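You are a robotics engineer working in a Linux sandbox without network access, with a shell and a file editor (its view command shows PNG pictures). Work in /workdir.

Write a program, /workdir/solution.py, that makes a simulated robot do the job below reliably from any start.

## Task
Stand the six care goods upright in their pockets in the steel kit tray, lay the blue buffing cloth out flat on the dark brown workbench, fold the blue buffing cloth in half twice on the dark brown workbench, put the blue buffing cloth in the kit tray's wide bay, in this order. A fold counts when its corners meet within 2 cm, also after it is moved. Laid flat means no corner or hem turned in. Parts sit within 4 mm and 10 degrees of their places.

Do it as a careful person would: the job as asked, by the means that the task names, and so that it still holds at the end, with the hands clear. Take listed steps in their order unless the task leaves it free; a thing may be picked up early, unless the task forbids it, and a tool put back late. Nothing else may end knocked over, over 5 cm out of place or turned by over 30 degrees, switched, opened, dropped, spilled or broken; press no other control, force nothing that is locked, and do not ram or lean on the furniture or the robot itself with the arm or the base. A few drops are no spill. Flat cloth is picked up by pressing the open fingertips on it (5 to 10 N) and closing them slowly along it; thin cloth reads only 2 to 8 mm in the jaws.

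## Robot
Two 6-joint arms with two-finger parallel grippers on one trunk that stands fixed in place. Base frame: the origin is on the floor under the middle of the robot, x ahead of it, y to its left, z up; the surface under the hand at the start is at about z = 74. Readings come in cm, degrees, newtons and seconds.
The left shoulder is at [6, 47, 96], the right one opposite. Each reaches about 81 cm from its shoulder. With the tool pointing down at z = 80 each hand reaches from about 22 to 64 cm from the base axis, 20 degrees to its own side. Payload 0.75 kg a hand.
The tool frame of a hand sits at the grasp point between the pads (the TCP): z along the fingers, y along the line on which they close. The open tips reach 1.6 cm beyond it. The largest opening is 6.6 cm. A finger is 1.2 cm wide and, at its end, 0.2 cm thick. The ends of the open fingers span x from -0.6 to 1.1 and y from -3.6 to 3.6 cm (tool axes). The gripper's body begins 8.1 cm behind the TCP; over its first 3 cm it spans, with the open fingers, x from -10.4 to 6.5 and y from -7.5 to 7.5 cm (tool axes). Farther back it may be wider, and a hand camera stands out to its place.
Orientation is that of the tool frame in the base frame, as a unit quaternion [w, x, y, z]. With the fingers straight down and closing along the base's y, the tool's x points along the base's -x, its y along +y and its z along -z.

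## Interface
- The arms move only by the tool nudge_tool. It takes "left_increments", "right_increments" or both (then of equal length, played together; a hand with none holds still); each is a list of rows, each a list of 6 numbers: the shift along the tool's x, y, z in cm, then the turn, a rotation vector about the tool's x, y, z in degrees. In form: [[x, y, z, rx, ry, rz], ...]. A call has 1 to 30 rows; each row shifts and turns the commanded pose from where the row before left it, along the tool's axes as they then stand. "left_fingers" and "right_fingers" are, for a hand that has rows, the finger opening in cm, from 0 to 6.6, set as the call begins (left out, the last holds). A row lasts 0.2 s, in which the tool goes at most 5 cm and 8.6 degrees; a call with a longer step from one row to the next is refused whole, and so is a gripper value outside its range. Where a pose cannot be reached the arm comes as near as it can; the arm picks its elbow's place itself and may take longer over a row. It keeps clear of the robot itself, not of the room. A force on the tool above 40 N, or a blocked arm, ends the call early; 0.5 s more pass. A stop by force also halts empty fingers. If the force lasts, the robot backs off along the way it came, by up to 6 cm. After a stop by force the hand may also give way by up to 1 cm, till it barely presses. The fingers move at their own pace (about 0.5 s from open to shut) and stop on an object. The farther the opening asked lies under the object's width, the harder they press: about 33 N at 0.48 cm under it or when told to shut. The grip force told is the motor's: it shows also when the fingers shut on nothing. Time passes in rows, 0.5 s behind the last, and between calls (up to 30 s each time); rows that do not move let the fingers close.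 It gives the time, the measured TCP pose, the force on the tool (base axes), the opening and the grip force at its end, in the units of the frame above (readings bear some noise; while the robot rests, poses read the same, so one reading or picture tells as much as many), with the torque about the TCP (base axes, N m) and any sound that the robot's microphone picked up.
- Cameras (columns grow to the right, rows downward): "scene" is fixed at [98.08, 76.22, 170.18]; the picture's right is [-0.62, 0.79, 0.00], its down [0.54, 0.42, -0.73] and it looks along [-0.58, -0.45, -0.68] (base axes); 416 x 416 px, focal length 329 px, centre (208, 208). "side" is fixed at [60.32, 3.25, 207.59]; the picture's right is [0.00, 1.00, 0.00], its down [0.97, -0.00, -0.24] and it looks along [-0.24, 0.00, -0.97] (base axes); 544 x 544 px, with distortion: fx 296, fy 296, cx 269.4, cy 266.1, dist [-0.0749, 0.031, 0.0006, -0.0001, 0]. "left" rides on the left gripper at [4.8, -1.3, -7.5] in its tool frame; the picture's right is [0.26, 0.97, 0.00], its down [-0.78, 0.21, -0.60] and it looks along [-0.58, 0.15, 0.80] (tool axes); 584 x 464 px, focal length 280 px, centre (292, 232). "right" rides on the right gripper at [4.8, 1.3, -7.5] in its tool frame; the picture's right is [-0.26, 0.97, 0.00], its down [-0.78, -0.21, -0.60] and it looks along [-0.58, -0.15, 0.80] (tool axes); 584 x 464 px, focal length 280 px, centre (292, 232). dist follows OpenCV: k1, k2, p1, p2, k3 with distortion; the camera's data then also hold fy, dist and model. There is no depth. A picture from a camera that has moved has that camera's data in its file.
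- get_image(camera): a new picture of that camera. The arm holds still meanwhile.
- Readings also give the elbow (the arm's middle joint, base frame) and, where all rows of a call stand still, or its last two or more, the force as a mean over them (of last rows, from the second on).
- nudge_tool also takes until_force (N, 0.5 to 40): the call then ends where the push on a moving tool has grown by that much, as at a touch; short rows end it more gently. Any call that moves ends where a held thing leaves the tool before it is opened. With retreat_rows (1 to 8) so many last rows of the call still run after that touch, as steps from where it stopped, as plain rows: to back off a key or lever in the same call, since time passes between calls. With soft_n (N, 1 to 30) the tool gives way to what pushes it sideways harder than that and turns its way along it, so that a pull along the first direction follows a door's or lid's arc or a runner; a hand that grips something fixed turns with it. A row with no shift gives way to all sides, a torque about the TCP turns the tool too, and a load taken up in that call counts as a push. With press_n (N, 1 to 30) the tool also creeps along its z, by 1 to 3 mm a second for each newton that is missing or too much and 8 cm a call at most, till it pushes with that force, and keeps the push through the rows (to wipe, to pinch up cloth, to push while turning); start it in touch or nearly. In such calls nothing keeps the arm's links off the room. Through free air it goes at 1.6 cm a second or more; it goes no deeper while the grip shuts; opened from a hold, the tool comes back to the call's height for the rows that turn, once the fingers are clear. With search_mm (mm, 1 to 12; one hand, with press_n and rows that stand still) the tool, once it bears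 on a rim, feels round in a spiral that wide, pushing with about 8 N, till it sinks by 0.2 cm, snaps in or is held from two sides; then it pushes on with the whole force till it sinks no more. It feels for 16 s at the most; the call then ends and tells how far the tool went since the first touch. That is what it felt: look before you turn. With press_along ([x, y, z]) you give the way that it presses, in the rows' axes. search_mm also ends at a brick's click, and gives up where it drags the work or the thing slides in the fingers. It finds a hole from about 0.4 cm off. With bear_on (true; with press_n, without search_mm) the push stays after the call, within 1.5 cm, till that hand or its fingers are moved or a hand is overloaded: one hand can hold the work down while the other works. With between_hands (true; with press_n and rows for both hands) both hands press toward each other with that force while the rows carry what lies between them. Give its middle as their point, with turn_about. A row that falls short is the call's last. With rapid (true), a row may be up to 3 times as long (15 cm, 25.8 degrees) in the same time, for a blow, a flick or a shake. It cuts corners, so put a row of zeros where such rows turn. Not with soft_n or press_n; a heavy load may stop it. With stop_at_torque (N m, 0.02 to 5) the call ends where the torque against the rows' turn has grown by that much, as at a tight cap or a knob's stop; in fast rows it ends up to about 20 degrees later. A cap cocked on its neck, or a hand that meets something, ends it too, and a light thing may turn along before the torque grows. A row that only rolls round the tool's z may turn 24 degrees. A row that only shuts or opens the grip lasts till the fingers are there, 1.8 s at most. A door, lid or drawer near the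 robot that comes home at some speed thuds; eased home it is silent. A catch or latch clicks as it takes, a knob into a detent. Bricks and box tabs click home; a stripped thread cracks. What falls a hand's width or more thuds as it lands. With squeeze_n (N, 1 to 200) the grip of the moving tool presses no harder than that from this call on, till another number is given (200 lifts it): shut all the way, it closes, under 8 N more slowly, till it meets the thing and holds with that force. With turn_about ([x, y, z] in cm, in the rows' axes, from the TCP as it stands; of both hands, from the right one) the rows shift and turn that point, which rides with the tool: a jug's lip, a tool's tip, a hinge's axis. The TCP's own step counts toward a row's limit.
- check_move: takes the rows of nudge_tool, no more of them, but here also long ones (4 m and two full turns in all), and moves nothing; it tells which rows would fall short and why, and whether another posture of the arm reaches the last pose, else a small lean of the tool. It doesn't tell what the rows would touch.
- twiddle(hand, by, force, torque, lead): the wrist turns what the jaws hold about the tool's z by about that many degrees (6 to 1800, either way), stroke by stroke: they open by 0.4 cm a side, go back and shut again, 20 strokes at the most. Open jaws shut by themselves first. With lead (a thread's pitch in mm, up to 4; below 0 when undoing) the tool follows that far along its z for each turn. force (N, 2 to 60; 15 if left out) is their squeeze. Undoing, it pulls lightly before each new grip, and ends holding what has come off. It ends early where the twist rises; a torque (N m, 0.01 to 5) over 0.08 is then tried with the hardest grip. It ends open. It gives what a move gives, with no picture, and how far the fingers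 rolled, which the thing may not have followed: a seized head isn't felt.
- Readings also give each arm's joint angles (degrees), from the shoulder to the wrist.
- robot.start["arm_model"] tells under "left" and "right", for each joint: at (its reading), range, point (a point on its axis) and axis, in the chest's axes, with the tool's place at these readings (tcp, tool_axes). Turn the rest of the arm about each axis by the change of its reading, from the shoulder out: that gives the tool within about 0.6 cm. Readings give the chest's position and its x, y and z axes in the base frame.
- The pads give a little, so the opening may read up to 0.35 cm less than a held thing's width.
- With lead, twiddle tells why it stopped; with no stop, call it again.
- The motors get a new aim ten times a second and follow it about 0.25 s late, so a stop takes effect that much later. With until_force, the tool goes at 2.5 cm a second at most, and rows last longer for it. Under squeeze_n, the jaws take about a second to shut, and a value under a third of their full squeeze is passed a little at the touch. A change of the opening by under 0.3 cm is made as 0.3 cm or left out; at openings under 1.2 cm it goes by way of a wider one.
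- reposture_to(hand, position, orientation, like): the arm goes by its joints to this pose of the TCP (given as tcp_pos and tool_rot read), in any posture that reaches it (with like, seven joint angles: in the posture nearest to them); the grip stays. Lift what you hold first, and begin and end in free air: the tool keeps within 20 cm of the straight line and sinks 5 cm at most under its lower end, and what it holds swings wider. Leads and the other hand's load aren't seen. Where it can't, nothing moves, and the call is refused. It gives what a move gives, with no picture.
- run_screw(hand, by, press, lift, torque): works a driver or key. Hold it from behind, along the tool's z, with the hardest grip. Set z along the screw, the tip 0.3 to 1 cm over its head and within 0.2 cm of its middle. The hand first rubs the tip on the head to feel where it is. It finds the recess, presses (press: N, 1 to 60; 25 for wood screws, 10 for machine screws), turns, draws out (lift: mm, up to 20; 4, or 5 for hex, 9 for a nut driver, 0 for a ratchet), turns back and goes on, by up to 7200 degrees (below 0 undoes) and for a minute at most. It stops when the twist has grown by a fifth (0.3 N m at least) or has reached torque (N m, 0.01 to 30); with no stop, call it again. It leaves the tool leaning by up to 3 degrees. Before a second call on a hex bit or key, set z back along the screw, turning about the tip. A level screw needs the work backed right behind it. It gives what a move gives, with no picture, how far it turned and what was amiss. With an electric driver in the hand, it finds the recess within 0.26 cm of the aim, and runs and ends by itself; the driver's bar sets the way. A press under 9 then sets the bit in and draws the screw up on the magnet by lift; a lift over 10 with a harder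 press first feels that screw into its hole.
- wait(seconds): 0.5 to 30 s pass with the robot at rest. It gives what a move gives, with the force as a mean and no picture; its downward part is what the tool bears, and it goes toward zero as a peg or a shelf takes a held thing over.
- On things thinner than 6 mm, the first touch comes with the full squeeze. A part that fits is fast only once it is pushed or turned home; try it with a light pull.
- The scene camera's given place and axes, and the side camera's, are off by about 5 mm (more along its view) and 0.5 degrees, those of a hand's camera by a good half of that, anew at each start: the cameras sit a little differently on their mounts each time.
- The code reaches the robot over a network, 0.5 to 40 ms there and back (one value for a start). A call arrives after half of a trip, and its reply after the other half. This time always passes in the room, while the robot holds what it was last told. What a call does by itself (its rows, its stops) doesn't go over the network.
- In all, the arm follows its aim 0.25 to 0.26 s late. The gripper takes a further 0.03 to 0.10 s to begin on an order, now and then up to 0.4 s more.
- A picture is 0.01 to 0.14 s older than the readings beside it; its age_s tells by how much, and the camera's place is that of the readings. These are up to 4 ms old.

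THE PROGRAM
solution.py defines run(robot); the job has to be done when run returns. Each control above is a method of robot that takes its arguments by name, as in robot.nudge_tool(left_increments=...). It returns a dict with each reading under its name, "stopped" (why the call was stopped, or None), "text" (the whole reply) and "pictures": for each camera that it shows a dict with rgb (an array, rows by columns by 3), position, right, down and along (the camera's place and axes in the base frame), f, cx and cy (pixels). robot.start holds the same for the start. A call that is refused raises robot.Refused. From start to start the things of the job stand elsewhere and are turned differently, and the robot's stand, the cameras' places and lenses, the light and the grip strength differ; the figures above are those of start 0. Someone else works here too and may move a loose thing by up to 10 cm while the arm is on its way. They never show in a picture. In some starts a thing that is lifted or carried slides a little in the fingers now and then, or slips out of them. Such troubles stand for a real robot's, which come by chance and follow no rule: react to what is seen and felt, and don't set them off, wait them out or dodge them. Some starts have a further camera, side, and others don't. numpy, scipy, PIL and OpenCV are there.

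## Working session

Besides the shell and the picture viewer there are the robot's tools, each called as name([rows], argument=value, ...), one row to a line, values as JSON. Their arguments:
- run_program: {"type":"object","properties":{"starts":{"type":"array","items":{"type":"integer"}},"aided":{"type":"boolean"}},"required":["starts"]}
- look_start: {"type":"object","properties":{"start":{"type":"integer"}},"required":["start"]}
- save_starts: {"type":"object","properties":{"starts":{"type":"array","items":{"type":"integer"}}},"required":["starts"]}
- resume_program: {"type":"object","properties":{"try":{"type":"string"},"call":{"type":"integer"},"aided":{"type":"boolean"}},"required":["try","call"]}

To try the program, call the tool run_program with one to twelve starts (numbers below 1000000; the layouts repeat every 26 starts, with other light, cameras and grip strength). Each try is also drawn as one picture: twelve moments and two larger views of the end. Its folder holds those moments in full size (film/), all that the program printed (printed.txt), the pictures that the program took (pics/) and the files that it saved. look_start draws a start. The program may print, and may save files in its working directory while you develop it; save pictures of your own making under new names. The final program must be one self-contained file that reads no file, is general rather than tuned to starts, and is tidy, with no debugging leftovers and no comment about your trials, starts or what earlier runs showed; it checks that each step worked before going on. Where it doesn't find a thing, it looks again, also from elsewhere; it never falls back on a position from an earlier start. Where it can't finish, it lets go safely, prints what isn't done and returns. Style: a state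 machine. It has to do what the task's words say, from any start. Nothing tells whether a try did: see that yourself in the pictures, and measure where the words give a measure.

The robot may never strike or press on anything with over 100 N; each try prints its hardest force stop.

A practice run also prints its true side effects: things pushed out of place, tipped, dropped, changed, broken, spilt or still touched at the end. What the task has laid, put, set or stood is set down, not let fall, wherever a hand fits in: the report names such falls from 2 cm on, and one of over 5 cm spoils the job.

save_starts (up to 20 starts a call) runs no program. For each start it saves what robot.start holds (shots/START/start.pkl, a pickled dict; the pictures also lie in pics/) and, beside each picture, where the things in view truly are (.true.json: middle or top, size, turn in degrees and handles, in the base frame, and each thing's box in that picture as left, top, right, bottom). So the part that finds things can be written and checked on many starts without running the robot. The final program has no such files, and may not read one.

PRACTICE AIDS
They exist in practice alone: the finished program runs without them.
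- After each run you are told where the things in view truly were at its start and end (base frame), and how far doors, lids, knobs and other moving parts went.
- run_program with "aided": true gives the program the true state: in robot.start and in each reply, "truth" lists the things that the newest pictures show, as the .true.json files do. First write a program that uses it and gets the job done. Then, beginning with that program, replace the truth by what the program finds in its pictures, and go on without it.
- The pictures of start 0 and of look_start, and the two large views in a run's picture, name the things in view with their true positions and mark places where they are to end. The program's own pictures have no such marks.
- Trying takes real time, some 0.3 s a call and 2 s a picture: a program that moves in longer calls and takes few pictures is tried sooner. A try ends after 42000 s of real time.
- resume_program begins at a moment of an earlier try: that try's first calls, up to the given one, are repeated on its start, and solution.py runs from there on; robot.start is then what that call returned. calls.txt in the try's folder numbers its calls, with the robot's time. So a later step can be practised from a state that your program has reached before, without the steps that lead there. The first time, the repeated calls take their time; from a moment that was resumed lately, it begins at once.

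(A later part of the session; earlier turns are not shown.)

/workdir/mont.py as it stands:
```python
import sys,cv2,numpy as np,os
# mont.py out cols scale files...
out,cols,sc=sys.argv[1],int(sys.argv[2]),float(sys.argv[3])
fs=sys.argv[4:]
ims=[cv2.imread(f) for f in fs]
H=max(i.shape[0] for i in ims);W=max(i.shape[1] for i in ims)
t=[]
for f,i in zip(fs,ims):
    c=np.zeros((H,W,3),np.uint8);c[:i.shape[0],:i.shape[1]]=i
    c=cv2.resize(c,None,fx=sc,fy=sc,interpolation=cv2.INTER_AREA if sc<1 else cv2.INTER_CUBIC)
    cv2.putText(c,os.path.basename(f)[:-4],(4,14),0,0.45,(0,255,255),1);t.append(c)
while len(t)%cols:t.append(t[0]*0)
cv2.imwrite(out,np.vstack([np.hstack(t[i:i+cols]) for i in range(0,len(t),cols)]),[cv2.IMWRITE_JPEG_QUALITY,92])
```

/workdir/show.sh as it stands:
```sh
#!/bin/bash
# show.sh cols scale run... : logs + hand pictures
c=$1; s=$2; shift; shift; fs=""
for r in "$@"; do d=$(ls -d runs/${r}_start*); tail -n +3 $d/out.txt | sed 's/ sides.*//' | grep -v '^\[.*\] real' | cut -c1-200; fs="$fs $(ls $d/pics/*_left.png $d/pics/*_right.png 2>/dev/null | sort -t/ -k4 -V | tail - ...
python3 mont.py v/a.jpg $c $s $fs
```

```bash
cd /workdir && cat src/g_hold.py
```

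```text
# ---------------------------------------------------------------- holding and laying the cloth

FINGERTIP = vec(0.35, 0, TIP)
JOINT_SOFTNESS = vec(0.16, 0.16, 0.19, 0.5, 0.5, 0.5)
LEANS = np.arange(0.0, 72.0)
SPREAD = 4.0


def flat(point):
    return vec(point[0], point[1], 0.0)


def on_bench(point):
    return vec(point[0], point[1], BENCH)


def tips_at(point, R):
    return Pose(point - R @ FINGERTIP, R)


def lean_needed(arm, point, R, axis, reach):
    """The least turn of the tool about `axis` through its tips that brings the wrist within `reach`."""
    back = R @ (arm.model.wrist - FINGERTIP)
    along, angles = axis * (axis @ back), np.radians(LEANS)[:, None]
    wrists = point + along + (back - along) * np.cos(angles) + np.cross(axis, back) * np.sin(angles)
    wrists = arm.base_fault(arm.errors).local(wrists)
    bent = arm.model.posture(wrists)[:, 1] - arm.errors[1] < arm.model.limits[1, 1] - 2.5
    easy = bent & (np.linalg.norm(wrists - arm.shoulder, axis=1) < reach)
    return LEANS[easy.argmax() if easy.any() else -1]


def reaching(arm, point, R):
    """The tool with its tips at the point and axes R, leaning away from its shoulder as far as it has to."""
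    axis = np.cross(unit(flat(point - arm.shoulder)), UP)
    return tips_at(point, turn(lean_needed(arm, point, R, axis, 57.0) * axis) @ R)


def slant(arm, points, outward=None):
    """Roughly the sine of the lean with which a hand reaches points on the bench, or scoops edges that face `outward`."""
    reach = points[..., :2] - arm.shoulder[:2]
    if outward is None:
        return np.maximum(np.linalg.norm(reach, axis=-1) - 55, 0) / 21.6
    across, along = reach @ outward[:2], np.abs(reach @ np.cross(UP, outward)[:2])
    across = np.abs(np.clip(0, across + 1.0, across + 4.5))
    return np.maximum(along - np.sqrt(np.maximum(55.0 ** 2 - across ** 2, 0)), 0) / 21.6 + np.maximum(across - 52, 0) / 6


@functools.lru_cache(maxsize=None)
def gripper_tree():
    return spatial.cKDTree(gripper_cloud(SPREAD))


def arms_apart(joints):
    """The gap between the arms at the given joint angles."""
    if len(joints) < 2:
        return np.inf
    tools = [arm.tool_at(q) for arm, q in joints.items()]
    limbs = [np.linspace(tool.apply(arm.model.wrist), arm.model.chain(q + arm.errors[:6])[1][2], 7)
             for tool, (arm, q) in zip(tools, joints.items())]
    hands = gripper_tree().query(tools[0].local(tools[1].apply(gripper_cloud(SPREAD))))[0].min()
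    forearms = [gripper_tree().query(tool.local(limb))[0].min() - 5.5 for tool, limb in zip(tools, limbs[::-1])]
    return min(hands, *forearms, spatial.distance.cdist(*limbs).min() - 11)


class Hold:
    """How one hand takes the cloth at a point on the bench, its fingers closing along `outward`.

    Level fingers pinch up the top layer. With a `roll` the outer finger stands lower, on the bare bench,
    and scoops all the layers of an edge in. That finger `lands`, begins to `shut` and `ends` so far outward."""

    def __init__(self, arm, point, outward, askew, roll, facing, tilt=0.0):
        self.level = pointing_down(heading(outward) + facing)
        outward = about_z(askew) @ outward
        self.arm, self.point, self.outward, self.askew, self.scoops = arm, on_bench(point), outward, askew, roll > 0
        self.lands, self.shuts, self.ends = (1.0 + abs(askew) / 60, -1.0, -2.5) if roll else (SPREAD / 2, SPREAD / 2, 0.0)
        self.force = 4 if roll else 8
        self.upright = turn(roll * np.cross(UP, outward)) @ pointing_down(heading(outward) + facing)
        ahead = direction(heading(outward) + facing)
        axis = np.cross(ahead * np.sign(ahead @ (self.point - arm.shoulder)), UP)
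        middles = (self.lands - SPREAD / 2, self.shuts - SPREAD / 2 - 1.5 * self.scoops)
        self.lean = max(tilt, *(lean_needed(arm, self.point + at * outward, self.upright, axis, 58.0) for at in middles))
        self.R = turn(self.lean * axis) @ self.upright
        self.joints = arm.joints_for(self.tool(self.lands), np.zeros(6)) if self.lean < 46 else None

    @property
    def grip(self):
        return self.point + self.ends * self.outward

    def tool(self, at, opening=SPREAD):
        """The tool's pose with the outer fingertip on the bench, so far outward of the point."""
        outer = vec(0, np.sign(self.R[:, 1] @ self.outward) * opening / 2, 0)
        edge = vec(0.5 * np.sign(-self.R[2, 0]) * min(1.0, abs(self.R[2, 0]) / 0.15), 0, 0)
        tool = Pose(self.point + at * self.outward - self.R @ (FINGERTIP + outer + edge), self.R)
        return tool.shifted(0.2 * UP)

    def reached(self):
        """How far outward of the point the outer finger is."""
        return (self.arm.tool.p - self.tool(0, self.arm.opening).p) @ self.outward

    def pressing(self, at, opening=SPREAD):
        """Joints at which the fingertips bear down, a scoop under way also pushing on against its friction."""
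        q = self.arm.joints_for(self.tool(at, opening), self.joints)
        q = self.joints if q is None else q
        push = UP + (self.scoops and at < self.lands) * self.outward
        return q - 0.46 * self.force * JOINT_SOFTNESS * (push @ self.arm.model.jacobian(q)[1][:3])

    def way_in(self):
        """The tool on its own side of the cloth, and then above the point."""
        above = self.tool(self.lands).shifted(5 * UP)
        return above.shifted(6 * UP + 9 * unit(flat(self.arm.shoulder - self.point))), above

    def cost(self, world):
        """How awkward this hold is; infinite where the hand does not reach or fit."""
        if self.joints is None or abs(self.joints[5]) > 165:
            return np.inf
        tools = (self.tool(self.lands), self.tool(self.ends, 0), *self.way_in())
        if any(self.arm.joints_for(tool, self.joints) is None for tool in tools[1:]):
            return np.inf
        gap = min(world.gaps(tool.apply(gripper_cloud(SPREAD)))[1:].min() for tool in tools)
        floor = tools[0].apply(GRIPPER[-8:])[:, 2].min() - BENCH
        if min(gap, floor - 1) < 0.6:
            return np.inf
        return (self.lean / 20) ** 2 + (self.askew / 25) ** 2 + max(3 - gap, 0) + max(abs(self.joints[5]) - 90, 0) / 60


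class Carry:
    """One or two hands that carry the cloth together, to stations: their middle's x, y and z, their turn and their span."""

    def __init__(self, holds):
        self.holds, self.arms = holds, [hold.arm for hold in holds]
        self.middle = np.mean([hold.point for hold in holds], axis=0)
        self.span = norm(holds[0].point - holds[-1].point)
        self.station = None

    def tips(self, station):
        return [station[:3] + about_z(station[3]) @ unit(hold.point - self.middle) * station[4] / 2 for hold in self.holds]

    def poses(self, station):
        return [reaching(hold.arm, tip, about_z(station[3]) @ hold.level) for hold, tip in zip(self.holds, self.tips(station))]

    def stages(self, stations, step):
        """The tools' poses on the way through the stations."""
        fine = [stations[0] if self.station is None else self.station]
        for end in stations:
            change = np.abs(end - fine[-1])
            fine += list(np.linspace(fine[-1], end, int(max(norm(change[:3]), change[3] / 3, change[4] / 2) / step) + 2)[1:])
        return [self.poses(station) for station in fine[1:]]

    def passable(self, world, stations):
        joints = {hold.arm: hold.joints if self.station is None else hold.arm.goal for hold in self.holds}
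        for stage in self.stages(stations, 6.0):
            for arm, pose in zip(self.arms, stage):
                q = arm.joints_for(pose, joints[arm])
                if q is None or np.abs(q - joints[arm]).max() > 100 or q[4] < 11 or abs(q[5]) > 172:
                    P('   no joints', arm.side, pose.p, q)
                    return False
                if world.gaps(pose.apply(gripper_cloud(3.0))).min() < 0.3:
                    P('   no room', arm.side, pose.p, world.gaps(pose.apply(gripper_cloud(3.0)))[:6])
                    return False
                joints[arm] = q
            if arms_apart(joints) < 1.5:
                P('   not apart', pose.p)
                return False
        return True


class Hands:
    """What the hands do with the cloth."""

    def __init__(self, body):
        self.body = body

    def approach(self, holds):
        """Bring the open hands above their points, each from its own side."""
        body = self.body
        for arm in body.arms:
            if all(hold.arm is not arm for hold in holds):
                body.park(arm)
        for hold in sorted(holds, key=lambda hold: norm(hold.arm.tool.p - hold.point)):
            body.rise(hold.arm, 82)
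            body.travel(hold.arm, hold.arm.joints_for(hold.way_in()[0], hold.joints), 86, OPEN)
        body.move_both({hold.arm: hold.way_in()[1:] for hold in holds}, 2.5)

    def take(self, hold):
        """Set the fingers down, gather the cloth between them and lift it a little."""
        body, arm = self.body, hold.arm
        body.move(arm, [hold.tool(hold.lands).shifted(UP)], 2.0, SPREAD)
        body.settle([arm], 0.25)
        body.follow({arm: np.linspace(arm.goal, hold.pressing(hold.lands), 5)[1:]}, free=False)
        P('  pressed', arm.side, (arm.tool.p - hold.tool(hold.lands).p).round(1).tolist(), arm.force[2])
        aim = hold.lands
        for _ in range(3 * hold.scoops):
            lacking = min(hold.reached() - hold.shuts, aim + 4)
            if lacking > 0.4:
                way = np.linspace(aim, aim - lacking, int(lacking / 0.4) + 2)[1:]
                body.follow({arm: [hold.pressing(at) for at in way]}, free=False)
                aim -= lacking
        for shares in [(0.25, 0.5, 0.75, 1)] if hold.scoops else [(0.25,), (0.5,), (0.75, 1)]:
            joints = [hold.pressing(aim + share * (hold.ends - hold.shuts), SPREAD * (1 - share)) for share in shares]
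            body.follow({arm: joints}, SPREAD * (1 - shares[-1]), free=False)
        P('  shut', arm.side, round(hold.reached(), 1), arm.opening, arm.grip)
        body.move(arm, [hold.tool(hold.ends, 0).shifted(2 * UP)], 1.0, 0.0, free=False)
        P('  lifted', arm.side, arm.opening, arm.grip)

    def carry(self, carry, stations, step=2.5):
        self.body.move_both(dict(zip(carry.arms, zip(*carry.stages(stations, 4.0)))), step, free=False)
        carry.station = stations[-1]

    def let_go(self, carry, opening=3.0):
        """Open the fingers and draw them up and away."""
        body = self.body
        body.send({arm: [[0.0] * 6] for arm in carry.arms}, opening)
        paths = {}
        for hold, tip in zip(carry.holds, carry.tips(carry.station)):
            tool, away = hold.arm.tool_at(hold.arm.goal), unit(tip - carry.station[:3])
            paths[hold.arm] = [tool.shifted(3 * UP + away), tool.shifted(11 * UP + 2 * away + 5 * unit(flat(hold.arm.shoulder - tip)))]
        body.move_both(paths, 1.5, free=False)
```

```bash
cd /workdir && cat exp/d6.py && cat exp/d3.py
```

```text
class Hold2(Hold):
    def __init__(s,arm,point,yaw,level,tilt=0,spread=4.0,force=8,travel=0.0,toward=None,top=0.0):
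        s.arm,s.point,s.spread,s.force,s.travel,s.level,s.askew=arm,on_bench(point)+top*UP,spread,force,travel,level,0
        s.upright=pointing_down(yaw); ahead=direction(yaw); s.outward=toward if toward is not None else ahead
        axis=np.cross(ahead*np.sign(ahead@(s.point-arm.shoulder)),UP)
        s.lean=max(tilt,lean_needed(arm,s.point,s.upright,axis,58.0)); s.R=turn(s.lean*axis)@s.upright
        s.lands=s.ends=0; s.joints=arm.joints_for(s.tool(0),np.zeros(6))
    def tool(s,at=0,opening=0):
        edge=vec(0.5*np.sign(-s.R[2,0])*min(1.0,abs(s.R[2,0])/0.15),0,0)
        return Pose(s.point+at*s.outward-s.R@(FINGERTIP+edge)+0.2*UP,s.R)
    def pressing(s,at=0):
        q=s.arm.joints_for(s.tool(at),s.joints); return q-0.46*s.force*JOINT_SOFTNESS*(UP@s.arm.model.jacobian(q)[1][:3])
def take2(b,h,steps):
    arm=h.arm; b.move(arm,[h.tool().shifted(0.9*UP)],2.0,h.spread); b.settle([arm],0.2)
    b.follow({arm:list(np.linspace(arm.goal,h.pressing(),5)[1:])},free=False); P('  pressed',arm.side,(arm.tool.p-h.tool().p).round(1).tolist(),arm.force[2]); b.look(arm); before=h.spread
    for s in steps:
        b.follow({arm:[h.pressing(h.travel*(1-v/h.spread)) for v in np.linspace(before,s,max(2,int(before-s)+1))[1:]]},s,free=False); before=s
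    P('  shut',(arm.tool.p-h.tool().p).round(1).tolist(),arm.opening,arm.grip)
    b.move(arm,[h.tool(h.travel).shifted(2*UP)],1.0,0.0,free=False); P('  lifted',arm.opening,arm.grip)
def holds(w,L,R,A,S,t,n,D):
    d=unit(-t-n); lv=lambda sg,f:turn(17*np.cross(sg*n,UP))@pointing_down(heading(-t)+f)
    hs=[(c,h) for f in (0,180) for ti in (0,15,25) for h in [Hold2(L,A-D*d,heading(d)+f,lv(1,-90),ti,6.6,5)] for c in [h.cost(w)] if c<1e9]
    js=[(c,h) for y in range(0,360,20) for ti in (0,15,25) for h in [Hold2(R,S-2*n+2.2*t,heading(t)+y,lv(-1,-90),ti)] for c in [h.cost(w)] if c<1e9]
    return sorted([(a+g+max(4-ap,0),i,k,h,j) for i,(a,h) in enumerate(hs) for k,(g,j) in enumerate(js) for ap in [arms_apart({L:h.joints,R:j.joints})] if ap>2])
def experiment(job):
    x=X(job); L,R=x.L,x.R; b=x.b; w=job.world; w.to_cloth=distance_chart(w.bare&False); H=Hands(b); k=variant()
    for a in (L,R): b.rise(a,82)
    b.send({a:[[0.0]*6] for a in (L,R)},OPEN,squeeze_n=200)
    c=x.cloth('half')+vec(0,0.3,0); B,A=on_bench((c[0]+c[3])/2),on_bench((c[1]+c[2])/2); t=unit(B-A); n=np.cross(t,UP); S=A+19*n; D=k.get('D',1.6)
    A=A+vec(0,0.2,0)
    for cost,_,_,h,j in holds(w,L,R,A,S,t,n,D):
        h.across,h.depth,j.across,j.depth=-1.2,1.2,-17+k.get('slack',0.5),2.2
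        C=Carry2([h,j]); C.psi=heading(t); length=29.2; half=length/2
        E=vec(*k.get('E',(29,6)),0); psi=k.get('psi',0); nn=direction(psi); low,back,brush,bulge=[k.get(*a) for a in (('low',1.2),('back',0.0),('brush',2.0),('bulge',0.5))]
        at=lambda d,z:vec(*(E+d*nn)[:2],BENCH+z,psi,90)
        st=[vec(*(A+t)[:2],BENCH+7,C.psi,45),vec(*(A+8*t)[:2],BENCH+length*0.7,C.psi,70),at(2,length+2.5),at(-2,length+2.5),at(1.5+brush,length-1.5),at(half+2+brush,half-1)]
        ok=C.passable(w,st); P('passable',ok,round(cost,1),h.lean,j.lean,h.joints.round(),j.joints.round())
        if ok: break
    if OFF: return
    n=nn; H.approach(C.holds)
    take2(b,h,(0.0,)); b.look(L); take2(b,j,(3,2,0))
    H.carry(C,st[:4]); b.wait(1.0); x.cloth('hang',('side','scene')); P('lag',norm(np.subtract(*C.tips(C.station)))-norm(tip(L)-tip(R)),L.opening,R.opening)
    H.carry(C,st[4:],2.0); c=x.cloth('half way',('side','scene'))+vec(0,0.3,0); b.look(L); b.look(R)
    E2=(c[0]+c[3])/2; far=(C.station[:3]-E2)@n; top=C.station[2]-BENCH; way=[]; side=(C.station[:3]-E2)@direction(psi+90); P('far',far,'side',side)
    for f in np.linspace(0,1,7)[1:]:
        d=(1-f)*(1-bulge)+bulge*(1-np.sin(f*np.pi/2)); z=(1-f)*(1-bulge)+bulge*np.cos(f*np.pi/2)
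        way.append(vec(*(E2+(back+d*(far-back))*n+side*(1-f)*direction(psi+90))[:2],BENCH+low+z*(top-low),psi,90*(1-f)))
    H.carry(C,way,1.6); b.settle(C.arms,0.3,2); P('  tips',*[tip(a).round(1).tolist() for a in C.arms]); result(x,'down'); b.look(L)
    C.station=C.station+vec(*(-9.5*direction(psi+90)),0,0); h.across+=9.5; j.across+=9.5
    H.let_go(C,3.0); c=result(x,'two'); b.park(R); overview(x,L,C.station[:3]+n*half/2,(26,30,34)); keep(job,'quarter')
OFF=False
np.set_printoptions(legacy='1.25')
BASE='/workdir/runs/035_start1/ck_349.pkl'; CALL=349
def result(x,tag):
    c=x.cloth(tag); P('RESULT',tag,np.sort([norm(c[i]-c[j]) for i in range(4) for j in range(i)]).round(1)); return c
def overview(x,arm,p,d=(26,30)):
    for q in itertools.islice(arm.viewpoints(on_bench(p),d),0,1):
        x.b.travel(arm,q,fingers=OPEN); x.b.look(arm)
class Carry2(Carry):
    """stations: origin xyz, heading of the lay, pitch; holds have .across .depth"""
    def tips(s,st):
        n=direction(st[3]); t=direction(st[3]+90); down=np.cos(np.radians(st[4]))*n-np.sin(np.radians(st[4]))*UP
        return [st[:3]+h.across*t+h.depth*down for h in s.holds]
    def poses(s,st):
        return [reaching(h.arm,tip,about_z(st[3]-s.psi)@h.level) for h,tip in zip(s.holds,s.tips(st))]
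    def stages(self, stations, step):
        fine = [stations[0] if self.station is None else self.station]
        for end in stations:
            change = np.abs(end - fine[-1])
            fine += list(np.linspace(fine[-1], end, int(max(norm(change[:3]), change[3] / 3) / step) + 2)[1:])
        return [self.poses(station) for station in fine[1:]]
def experiment(job):
    x=X(job); L,R=x.L,x.R; b=x.b; w=job.world; w.to_cloth=distance_chart(w.bare&False); H=Hands(b); k=variant()
    for a in (L,R): b.rise(a,82)
    b.send({a:[[0.0]*6] for a in (L,R)},4.0,squeeze_n=200)
    c=x.cloth('half')+vec(0,0.3,0); B,A=on_bench((c[0]+c[3])/2),on_bench((c[1]+c[2])/2); t=unit(B-A); n=np.cross(t,UP); S=A+19*n
    h=Hold(L,A+2*n,-t,0,k.get('roll',10),-90,15); j=Hold(R,S-2*n+2.2*t,-t,35,0,-90,25)
    for q,sg in ((h,1),(j,-1)): q.level=turn(17*np.cross(sg*n,UP))@q.level
    h.across,h.depth,j.across,j.depth=-2,0.4,-17+k.get('slack',0.3),2.2
    C=Carry2([h,j]); C.psi=heading(t); length=29.2; half=length/2
    E=vec(*k.get('E',(29,6)),0); psi=k.get('psi',0); n=direction(psi); low,back,brush,bulge=[k.get(*a) for a in (('low',1.2),('back',0.3),('brush',2.0),('bulge',0.5))]
    at=lambda d,z:vec(*(E+d*n)[:2],BENCH+z,psi,90)
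    st=[vec(*(A+t)[:2],BENCH+7,C.psi,45),vec(*(A+8*t)[:2],BENCH+length*0.7,C.psi,70),at(2,length+2.5),at(-2,length+2.5),at(1.5+brush,length-1.5),at(half+2+brush,half-1)]
    ok=C.passable(w,st); P('passable',ok,h.cost(w),j.cost(w),arms_apart({L:h.joints,R:j.joints}))
    if not ok: return
    H.approach(C.holds)
    for q in C.holds: H.take(q); b.look(q.arm)
    H.carry(C,st[:4]); b.wait(1.0); x.cloth('hang',('side','scene')); P('lag',norm(np.subtract(*C.tips(C.station)))-norm(tip(L)-tip(R)),L.opening,R.opening); b.look(L); b.look(R)
    H.carry(C,st[4:],2.0); c=x.cloth('half way',('side','scene'))+vec(0,0.3,0); b.look(L); b.look(R)
    E2=(c[0]+c[3])/2; far=(C.station[:3]-E2)@n; top=C.station[2]-BENCH; way=[]; side=(C.station[:3]-E2)@direction(psi+90); P('far',far,'side',side)
    for f in np.linspace(0,1,7)[1:]:
        d=(1-f)*(1-bulge)+bulge*(1-np.sin(f*np.pi/2)); z=(1-f)*(1-bulge)+bulge*np.cos(f*np.pi/2)
        way.append(vec(*(E2+(back+d*(far-back))*n+side*(1-f)*direction(psi+90))[:2],BENCH+low+z*(top-low),psi,90*(1-f)))
    H.carry(C,way,1.6); b.settle(C.arms,0.3,2); P('  tips',*[(tip(a)-gtip(a)).round(1).tolist() for a in C.arms]); result(x,'down'); b.look(L); b.look(R)
    C.station=C.station+vec(*(-9.5*direction(psi+90)),0,0); h.across+=9.5; j.across+=9.5
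    H.let_go(C,2.0); c=result(x,'two'); b.park(R); overview(x,L,C.station[:3]+n*half/2,(26,30,34)); keep(job,'quarter')
```

resume_program(try="035_start1", call=349, aided=true)

```text
start 1: the program ran to its end; ended at 539 s after 42 calls; force stops 0; side effects: none; picture: runs/051_start1/film.png
truly, at the start (base frame, cm): steel kit tray middle [37.1, 32.0, 75.4], turned -91.0 degrees; polish bottle middle [59.5, 35.2, 78.4], turned -171.0 degrees; wax jar middle [62.9, 8.6, 76.0], turned -174.0 degrees; buffing bar middle [72.6, 32.4, 77.1], turned -46.0 degrees; buffing bar middle [60.2, 19.6, 77.1], turned 83.0 degrees; scouring block middle [75.7, 38.5, 76.3], turned 22.0 degrees; hand brush middle [60.2, 27.6, 76.5], turned -128.0 degrees; blue buffing cloth middle [47.2, -7.3, 76.7], its own corners [[48.4, -13.6, 74.2], [57.3, -13.3, 74.1], [50.3, -12.5, 79.3], [38.9, 1.7, 74.1]], 17% lying open; dark brown workbench top [60.0, -30.5, 74.0], turned -90.0 degrees; kit tray's wide bay top [37.0, 28.5, 74.4], turned -91.0 degrees
truly, at the end (base frame, cm): steel kit tray middle [37.2, 31.9, 75.4], turned -92.0 degrees; polish bottle middle [28.0, 41.8, 78.8], turned -169.0 degrees; wax jar middle [33.4, 41.6, 76.4], turned -125.0 degrees; buffing bar middle [38.8, 43.3, 77.5], turned -92.0 degrees; buffing bar middle [38.7, 39.5, 77.5], turned 89.0 degrees; scouring block middle [42.9, 41.4, 76.7], turned 88.0 degrees; hand brush middle [47.3, 41.2, 76.9], turned -92.0 degrees; blue buffing cloth middle [44.0, -4.8, 75.4], its own corners [[35.0, 2.7, 74.1], [38.9, 4.0, 75.6], [38.4, 2.5, 74.4], [38.9, 4.3, 74.1]], 21% lying open; dark brown workbench top [60.0, -30.5, 74.0], turned -90.0 degrees; kit tray's wide bay top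 [37.1, 28.4, 74.4], turned -92.0 degrees
```

```bash
cd /workdir && N=9 ./show.sh 3 0.8 051; cat exp/cx.py; cat src/dev2.py
```

```text
[350 472s] VARIANT low=1.2
[352 473s] half open 0.5 top 75.5 [[59.6, -9.8, 74.3], [34.1, 5.3, 74.8], [32.9, 4.0, 74.6], [58.8, -9.1, 74.3]]
[352 473s]    no joints left [34.97  3.94 81.58] [50.02 38.97 81.29 18.08 54.04 99.4 ]
[352 473s] passable False 3.8 25 0 [ 54.  38.  99.  21.  20. -40.] [ 60.  35. 101.  -5.  46.  69.]
[352 473s]    no joints left [34.97  3.94 81.58] [50.02 38.97 81.29 18.08 54.04 99.4 ]
[352 473s] passable False 4.3 25 25 [ 54.  38.  99.  21.  20. -40.] [ 49.  32. 113.  40.  33.  81.]
[352 473s] passable True 4.4 0 25 [ 57.  47.  76.  -2.  56. 162.] [ 52.  30. 119.  47.  21.  95.]
[358 490s]   pressed left [-0.1, 0.3, -0.1] 4.9
[360 493s]   shut [0.5, 0.6, -0.1] 0.18 33.2
[361 494s]   lifted 0.18 32.8
[365 497s]   pressed right [0.1, 0.0, 0.0] 8.0
[369 505s]   shut [-0.1, 0.1, -0.0] 0.27 8.8
[370 506s]   lifted 0.25 8.3
[375 517s] hang open 0.1 top 105.9 [[31.6, 2.1, 78.6], [26.9, 5.2, 105.3], [26.9, 4.7, 104.6], [31.2, 2.8, 79.1]]
[375 517s] lag 0.33879391365935163 0.14 0.25
[378 520s] half way open 0.2 top 88.2 [[37.0, 2.8, 74.1], [47.3, 5.1, 87.5], [47.3, 4.5, 86.8], [38.4, 4.1, 74.1]]
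[380 520s] far 9.862988211873564 side 2.217783706661622
[383 525s]   tips [38.7, 2.6, 75.2] [39.8, -12.8, 75.1]
[384 525s] down open 0.2 top 80.2 [[34.6, 2.3, 74.1], [38.8, 3.0, 76.3], [38.8, 2.5, 75.5], [38.5, 4.0, 74.1]]
[384 525s] RESULT down [0.9 2.1 2.4 4.3 4.4 4.8]
[388 529s] two open 0.21 top 80.5 [[34.6, 2.4, 74.1], [38.5, 3.7, 75.6], [38.0, 2.2, 74.4], [38.5, 4.0, 74.1]]
[388 529s] RESULT two [1.5 1.9 2.  3.4 4.2 4.4]
# cloth experiment helpers (truth guided)
FINGERTIP = vec(0.35, 0, TIP)
def tip_pose(point, R): return Pose(point - R @ FINGERTIP, R)
def tip(arm): return arm.tool.apply(FINGERTIP)
def gtip(arm): return arm.tool_at(arm.goal).apply(FINGERTIP)
def holding(arm, point, yaw, least=0):
    out = heading(point - arm.shoulder)
    for lean in np.arange(least, 80, 1.0):
        pose = tip_pose(point, pointing_down(yaw, lean, out))
        reach = pose.apply(arm.model.wrist) - arm.shoulder
        if norm(reach) < 54: break
    return pose
def softness(arm):
    J=arm.model.jacobian(arm.goal)[1][2]
    return float((J**2*vec(0.16,0.16,0.19,0.5,0.5,0.5)).sum()*0.573)
class X:
    def __init__(s,job):
        s.job=job; s.b=job.body; s.L,s.R=job.left,job.right; s.yaw={}
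        s.b.picture('side'); t=true('steel kit tray')[0]
        s.T=Pose(job.world.tray.p-vec(*t['centre'][:2],0),np.eye(3)); P('gauge',s.T.p)
    def cloth(s,tag='',cams=('side',)):
        for c in cams: s.b.picture(c)
        t=true('blue')[0]; c=s.T.apply(np.array(t['own_corners']))
        P(tag,'open',t['lies_open'],'top',t['top_z'],c.round(1).tolist(),'sides',[round(norm(c[i]-c[i-1]),1) for i in (1,2,3,0)],'diag',round(norm(c[0]-c[2]),1),round(norm(c[1]-c[3]),1))
        s.t=t; return c
    def pinch_pose(s,arm,point,closing,free=0,quiet=False):
        best=None
        for d in sorted(range(-free,free+1,10),key=abs):
            for side in (90,-90):
                yaw=closing+d+side; out=heading(point-arm.shoulder)
                for lean in range(0,50,4):
                    lean*=np.sign(np.cos(np.radians(yaw-out)))
                    pose=tip_pose(point,pointing_down(yaw,lean)); q=arm.joints_for(pose,np.zeros(6))
                    if q is not None and q[2]>28 and q[1]<67 and arm.joints_for(pose.shifted(8*UP),q) is not None:
                        cost=abs(lean)+abs(d)/2+abs(wrap(yaw-out))/10
                        if best is None or cost<best[0]: best=(cost,pose,q,yaw,lean)
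                        break
        s.yaw[arm]=best[3]
        if not quiet: P('  pinch pose',arm.side,point,'yaw',round(best[3]),'lean',best[4])
        return best[1:3]
    def pinch(s,what,opening=3.5,force=8.0,squeeze=60,look=True):
        """what: {arm:(point,closing,free)}"""
        b=s.b; poses={}
        for arm,(point,closing,free) in what.items():
            pose,q=s.pinch_pose(arm,vec(*point[:2],BENCH),closing,free); poses[arm]=pose
            b.rise(arm,80); b.travel(arm,arm.joints_for(pose.shifted(8*UP),q),81,opening)
        b.move_both({a:[p.shifted(1.5*UP)] for a,p in poses.items()},2.0)
        b.settle(list(poses),0.3)
        soft={a:softness(a) for a in poses}; depth={a:force*soft[a]-0.2 for a in poses}
        b.move_both({a:[p.shifted(-depth[a]*UP)] for a,p in poses.items()},0.5,free=False)
        for k in range(2):
            if all(abs(a.force[2]-force)<3 for a in poses): break
            P('  adjust',[(a.side,a.force[2],round(soft[a],3),tip(a)[2].round(2)) for a in poses])
            for a in poses: depth[a]+=(force-a.force[2])*soft[a]*0.8*(abs(a.force[2]-force)>2)
            b.move_both({a:[p.shifted(-depth[a]*UP)] for a,p in poses.items()},0.5,free=False)
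        for a in poses:
            P('  pressed',a.side,tip(a),a.force)
            if look: b.look(a)
        b.send({a:[[0.0]*6] for a in poses},0.0,squeeze_n=squeeze)
        for a in poses: P('  shut',a.side,tip(a),a.force,a.opening,a.grip)
        b.move_both({a:[p.shifted(2.5*UP)] for a,p in poses.items()},0.8,free=False)
        for a in poses:
            P('  lifted',a.side,tip(a),a.force,a.opening,a.grip)
            if look: b.look(a)
    def go(s,paths,step=3.0,yaws=None,least=0,free=False):
        """paths: {arm:[tip points]}"""
        poses={}
        n=None
        for arm,pts in paths.items():
            pts=[gtip(arm)]+[np.array(p,float) for p in pts]; y0=s.yaw[arm]; y1=(yaws or {}).get(arm,y0); y1=y0+wrap(y1-y0)
            fine=[a+(b-a)*t for a,b in zip(pts,pts[1:]) for t in ((0.34,0.67,1) if len(pts)<5 else (1,))]
            poses[arm]=[holding(arm,p,y0+(y1-y0)*(i+1)/len(fine),least) for i,p in enumerate(fine)]; s.yaw[arm]=y1
        s.b.move_both(poses,step,free=free)
        P('  at',*[(a.side,tip(a).round(1).tolist(),(tip(a)-gtip(a)).round(1).tolist(),a.force.tolist(),a.opening,a.grip) for a in paths])
    def drop(s,arms,opening=3.0,up=8):
        s.b.fingers(arms,opening)
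        s.b.move_both({a:[a.tool_at(a.goal).shifted(up*UP)] for a in arms},2.0,free=False)
    def overview(s,arm,point,d=(34,38,42,46)):
        s.b.rise(arm); s.b.travel(arm,next(arm.viewpoints(vec(*point[:2],BENCH),d)),fingers=OPEN); return s.b.look(arm)
def trial(x,what,opening=4.0,force=8.0,squeeze=60,roll=0.0,steps=None,look=False,tag=''):
    b=x.b; poses={}
    for arm,(point,closing) in what.items():
        pose,q=x.pinch_pose(arm,vec(*point[:2],BENCH),closing,0,quiet=True)
        poses[arm]=tip_pose(vec(*point[:2],BENCH),pose.R@turn((roll,0,0)))
        if norm(arm.tool.p-pose.p)>14 or norm(turn_of(arm.tool.R@pose.R.T))>40: b.travel(arm,arm.joints_for(pose.shifted(5*UP),q),78,opening)
    b.move_both({a:[p.shifted(3*UP),p.shifted(1.0*UP)] for a,p in poses.items()},2.5,fingers=opening)
    b.move_both({a:[p.shifted(-(force*softness(a)*0.8-0.2)*UP)] for a,p in poses.items()},0.5,free=False)
    info={a:'F %.0f z %.2f roll %.1f M %.2f'%(a.force[2],tip(a)[2],np.degrees(a.tool.R[2,1]),np.array(SPY[0].last[a.side+'_moment'])@a.tool.R[:,0]) for a in poses}
    if look:
        for a in poses: b.look(a)
    t0=SPY[0].clock
    try:
        for o in steps or [0.0]: b.send({a:[[0.0]*6] for a in poses},o,squeeze_n=squeeze)
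    except Slip as e: P('slip in closing',str(e)[:60])
    for a in poses: info[a]+=' shut %.2f/%.0f in %.1fs'%(a.opening,a.grip,SPY[0].clock-t0)
    try: b.move_both({a:[p.shifted(2.5*UP)] for a,p in poses.items()},1.0,free=False)
    except Slip as e: P('slip',str(e)[:40])
    for a in poses:
        n=b.look(a).n if look else 0
        P('TRIAL',tag,'o',opening,a.side,info[a],'lifted %.2f/%.0f'%(a.opening,a.grip),n)
    try: b.move_both({a:[p.shifted(0.8*UP)] for a,p in poses.items()},1.5,free=False)
    except Slip as e: P('slip',str(e)[:40])
    b.send({a:[[0.0]*6] for a in poses},opening)
    b.move_both({a:[p.shifted(3*UP)] for a,p in poses.items()},2.5,free=False)
def main(robot):
    job,state=revive(); experiment(job)
def drag_lay(x,yc,w,far,near,h,step=2.0):
    L,R=x.L,x.R
    x.go({L:[(far,yc+w/2,74+h+3)],R:[(far,yc-w/2,74+h+3)]}); x.b.wait(1.0)
    path=[(far+(near-far)*t,75.2+(h+1.8)*(1-t)) for t in np.linspace(0,1,8)[1:]]
    e=[0]*(len(path)-2)+[0.4,0.8]
    x.go({L:[(a,yc+w/2-k,z) for (a,z),k in zip(path,e)],R:[(a,yc-w/2+k,z) for (a,z),k in zip(path,e)]},step)
def sides(c):
    far=sorted(sorted(c,key=lambda p:-p[0])[:2],key=lambda p:-p[1]); near=sorted(sorted(c,key=lambda p:p[0])[:2],key=lambda p:-p[1])
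    v=unit((far[0]-far[1])*vec(1,1,0)); return far,near,np.cross(v,UP),v
def stretch(x,yc,w,z=106,xx=45):
    L,R=x.L,x.R
    for k in range(8):
        x.go({L:[(xx,yc+w/2,z)],R:[(xx,yc-w/2,z)]})
        lag=w-(tip(L)[1]-tip(R)[1])
        if lag>0.7: return w-lag
        w+=1.5
    return w
def arc(a,b,height,end=75.4,n=9):
    return [vec(*(a[:2]+(b[:2]-a[:2])*t),a[2]+(end-a[2])*t+height*np.sin(np.pi*t)**0.8) for t in np.linspace(0,1,n+1)[1:-1]]+[vec(*b[:2],end)]
def watch_drop(x,arms,opening=3.0):
    x.b.fingers(arms,opening)
    for up in (0,2,3,4):
        if up: x.b.move_both({a:[a.tool_at(a.goal).shifted(up*UP)] for a in arms},1.5,free=False)
        for a in arms: x.b.look(a)
        x.cloth('drop+%d'%up)
def first(x):
    L,R=x.L,x.R
    c=x.cloth('start'); m=x.T.apply(x.t['centre'])
    inside=lambda i,d=1.6: c[i]+d*unit((m-c[i])*vec(1,1,0))
    x.pinch({L:(inside(3),heading(m-c[3])+90,40),R:(inside(1),heading(m-c[1])+90,40)},look=False)
    x.go({L:[gtip(L)+12*UP,(42,10,102)],R:[gtip(R)+12*UP,(42,-20,102)]},yaws={L:-90,R:90})
def variant():
    L=open('/workdir/variants.txt').read().strip().split('\n'); open('/workdir/variants.txt','w').write('\n'.join(L[1:]+L[:1])); P('VARIANT',L[0]); return eval('dict(%s)'%L[0])
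def press(x,poses,opening,force=7):
    b=x.b
    for arm,pose in poses.items():
        if norm(arm.tool.p-pose.p)>14 or norm(turn_of(arm.tool.R@pose.R.T))>40:
            b.rise(arm,80); b.travel(arm,arm.joints_for(pose.shifted(6*UP),np.zeros(6)),79,opening)
    b.move_both({a:[p.shifted(3*UP),p.shifted(1.0*UP)] for a,p in poses.items()},2.5,fingers=opening)
    b.settle(list(poses),0.25)
    b.move_both({a:[p.shifted(-(force*softness(a)*0.8-0.2)*UP)] for a,p in poses.items()},0.5,free=False)
    P('  pressed',*[(a.side,tip(a).round(1).tolist(),a.force.tolist()) for a in poses])
def gather(x,shifts,opening,steps=(0.0,),**o):
    """close while shifting"""
    b=x.b; start={a:a.tool_at(a.goal) for a in shifts}; before=opening
    for s in steps:
        t0=SPY[0].clock; n=max(1,int(round((before-s)/0.8)))
        j={a:a.line([start[a].shifted(sh*(1-s/opening))],1,n) for a,sh in shifts.items()}
        try: b.send({a:a.rows_along(p) for a,p in j.items()},s,**o)
        except Slip as e: P('slip',str(e)[:60])
        P('  closing',s,'%.1fs'%(SPY[0].clock-t0),*[(a.side,a.opening,a.grip,a.force.tolist()) for a in shifts]); before=s
def state_of(x,arms,tag):
    P('  '+tag,*[(a.side,tip(a).round(1).tolist(),a.force.tolist(),a.opening,a.grip) for a in arms])
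def cloth_likeness(view):
    tint=view.tint-view.bench_tint.astype(np.float32); blueness=tint[...,1]-tint[...,0]
    return np.clip(np.minimum((blueness+0.3*tint[...,2]-0.42)/0.3,(blueness-0.12)/0.1)+0.5,0,1)
def see_corner(view,guess,out,z=BENCH+0.1,r=5):
    ch=Chart(guess[:2]-r,guess[:2]+r,0.08); px=view.project(ch.points(z))
    m=cv2.morphologyEx(((sample(cloth_likeness(view),px)>0.5)&view.shows(px)).astype(np.uint8),cv2.MORPH_OPEN,np.ones((3,3),np.uint8))
    n,lab,st,_=cv2.connectedComponentsWithStats(m); pts=ch.xy[lab==1+st[1:,4].argmax()]
    return vec(*pts[(pts@out[:2]).argmax()],BENCH)
def peek(x,what,back=4.5,up=5,z=BENCH+0.1):
    """what {arm:(corner,outward,yaw)}"""
    b=x.b; res={}; poses={}
    for a,(c,out,yaw) in what.items():
        for lean in range(0,50,4):
            pose=tip_pose(vec(*c[:2],BENCH+up)+back*direction(yaw)*(1-lean/60),pointing_down(yaw,lean,heading(c-a.shoulder))); q=a.joints_for(pose,np.zeros(6))
            if q is not None and q[2]>24: break
        b.rise(a,79); b.travel(a,q,78,OPEN)
    for a,(c,out,yaw) in what.items():
        res[a]=see_corner(b.look(a),c,out,z); P('  corner',a.side,res[a],'vs truth',res[a]-c)
    return res


import pickle, time
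LOG=[]; OUT=open('out.txt','w'); T0=time.time()
np.set_printoptions(linewidth=200,suppress=True,precision=2)
class Spy:
    def __init__(s,r): s.r=r; s.start=r.start; s.Refused=r.Refused; s.clock=r.start.get('clock',0); s.truth=r.start.get('truth'); s.n=0; s.last=r.start; SPY.append(s)
    def __getattr__(s,name):
        def call(**k):
            try: r=getattr(s.r,name)(**k)
            except s.Refused as e: P('REFUSED',name,str(e)[:200]); s.n+=1; raise
            s.n+=1; s.clock=r.get('clock',s.clock); s.truth=r.get('truth',s.truth)
            if 'clock' in r: s.last=r
            extra={k:v for k,v in r.items() if k not in ('text','pictures','truth','stopped','clock','chest position','chest axes') and not k.startswith(('left_','right_')) and 'joints allow' not in k}
            if extra and name!='get_image': P('EXTRA',name,str(extra)[:400])
            if r.get('stopped'): P('STOPPED',name,r['stopped'])
            return r
        return call
SPY=[]
def P(*a): print('[%d %.0fs]'%(SPY[0].n,SPY[0].clock),*a,file=OUT,flush=True)
def true(name): return [t for t in (SPY[0].truth or []) if name in t['name']]
_look=Body.look
def look(self,arm):
    v=_look(self,arm); v.n=SPY[0].n
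    LOG.append(dict(n=SPY[0].n,side=arm.side,q=arm.q.copy(),pose=(v.pose.p,v.pose.R),mount=(arm.mount.p,arm.mount.R),opening=arm.opening,truth=SPY[0].truth,errors=arm.errors.copy(),tint=v.bench_tint))
    return v
Body.look=look
STOPS=[]
_send=Body.send
def send(self,rows,fingers=None,**o):
    b={a:a.q.copy() for a in rows}; _send(self,rows,fingers,**o)
    for a in rows: STOPS.append(dict(n=SPY[0].n,side=a.side,before=b[a],q=a.q.copy(),goal=a.goal.copy(),aim=a.aim.copy(),drift=a.drift.copy(),loads=a.loads(a.q),give=a.give.copy(),rows=len(rows[a]),force=a.force.copy()))
Body.send=send
def dump(**k): pickle.dump(dict(log=LOG,stops=STOPS,start={a:b for a,b in SPY[0].start.items() if a!='pictures'},**k),open('log.pkl','wb'))
class Saver(pickle.Pickler):
    def persistent_id(s,o):
        if isinstance(o,type) and globals().get(o.__name__) is o and o.__module__==Pose.__module__: return ('cls',o.__name__)
        if isinstance(o,Spy): return ('robot',)
        if isinstance(o,Kind): return ('kind',o.name)
class Loader(pickle.Unpickler):
    def persistent_load(s,p): return globals()[p[1]] if p[0]=='cls' else SPY[0] if p[0]=='robot' else KINDS[p[1]]
def mark(r): return [r['clock']]+list(r['left_tcp_pos'])+list(r['right_tcp_pos'])
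def keep(job,state):
    """checkpoint before a state"""
    with open('ck_%d.pkl'%SPY[0].n,'wb') as f:
        pickle.dump(dict(n=SPY[0].n,mark=mark(SPY[0].last),state=state),f)
        j=copy.copy(job); j.grain=None; j.calibration=None
        if j.blank is not None:
            j.blank=copy.copy(j.blank)
            for k in ('smooth','shade','tint','tint_bounds'): setattr(j.blank,k,None)
            j.blank.likenesses={}
        Saver(f).dump(j)
def revive():
    import glob
    m=np.array(mark(SPY[0].start)); best=[]
    for f in glob.glob('/workdir/ck/*.pkl')+glob.glob('/workdir/runs/*/ck_*.pkl'):
        h=pickle.load(open(f,'rb')); d=np.abs(np.array(h['mark'])-m); best.append((d[0]*0.05+d[1:].sum(),f))
    d,f=min(best,key=lambda b:(round(b[0],2),[-ord(c) for c in b[1]]))
    if d>1.0: f=BASE
    with open(f,'rb') as fh:
        h=pickle.load(fh); job=Loader(fh).load()
    SPY[0].n=h['n']; P('REVIVED',f,'%.2f'%d,h['state'])
    if 'clock' in SPY[0].start: job.body.note(SPY[0].start)
    if d>1.0:
        SPY[0].n=CALL
        for arm in job.body.arms: job.body.synchronise(arm)
    return job,h['state']
BASE=CALL=None
KEEP=set()
def drive(job,state):
    while state:
        if state.__name__ in KEEP: keep(job,state.__name__)
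        try: state=state()
        except Trouble as trouble: state=job.recover(state,trouble)
def main(robot):
    if 'arm_model' in robot.start:
        job=Job(robot); drive(job,job.wake)
    else:
        job,state=revive(); drive(job,getattr(job,state))
def run(robot):
    robot=Spy(robot)
    try: main(robot)
    except Exception:
        import traceback; P(traceback.format_exc()); print('EXC')
    P('real',time.time()-T0)
    dump()
```

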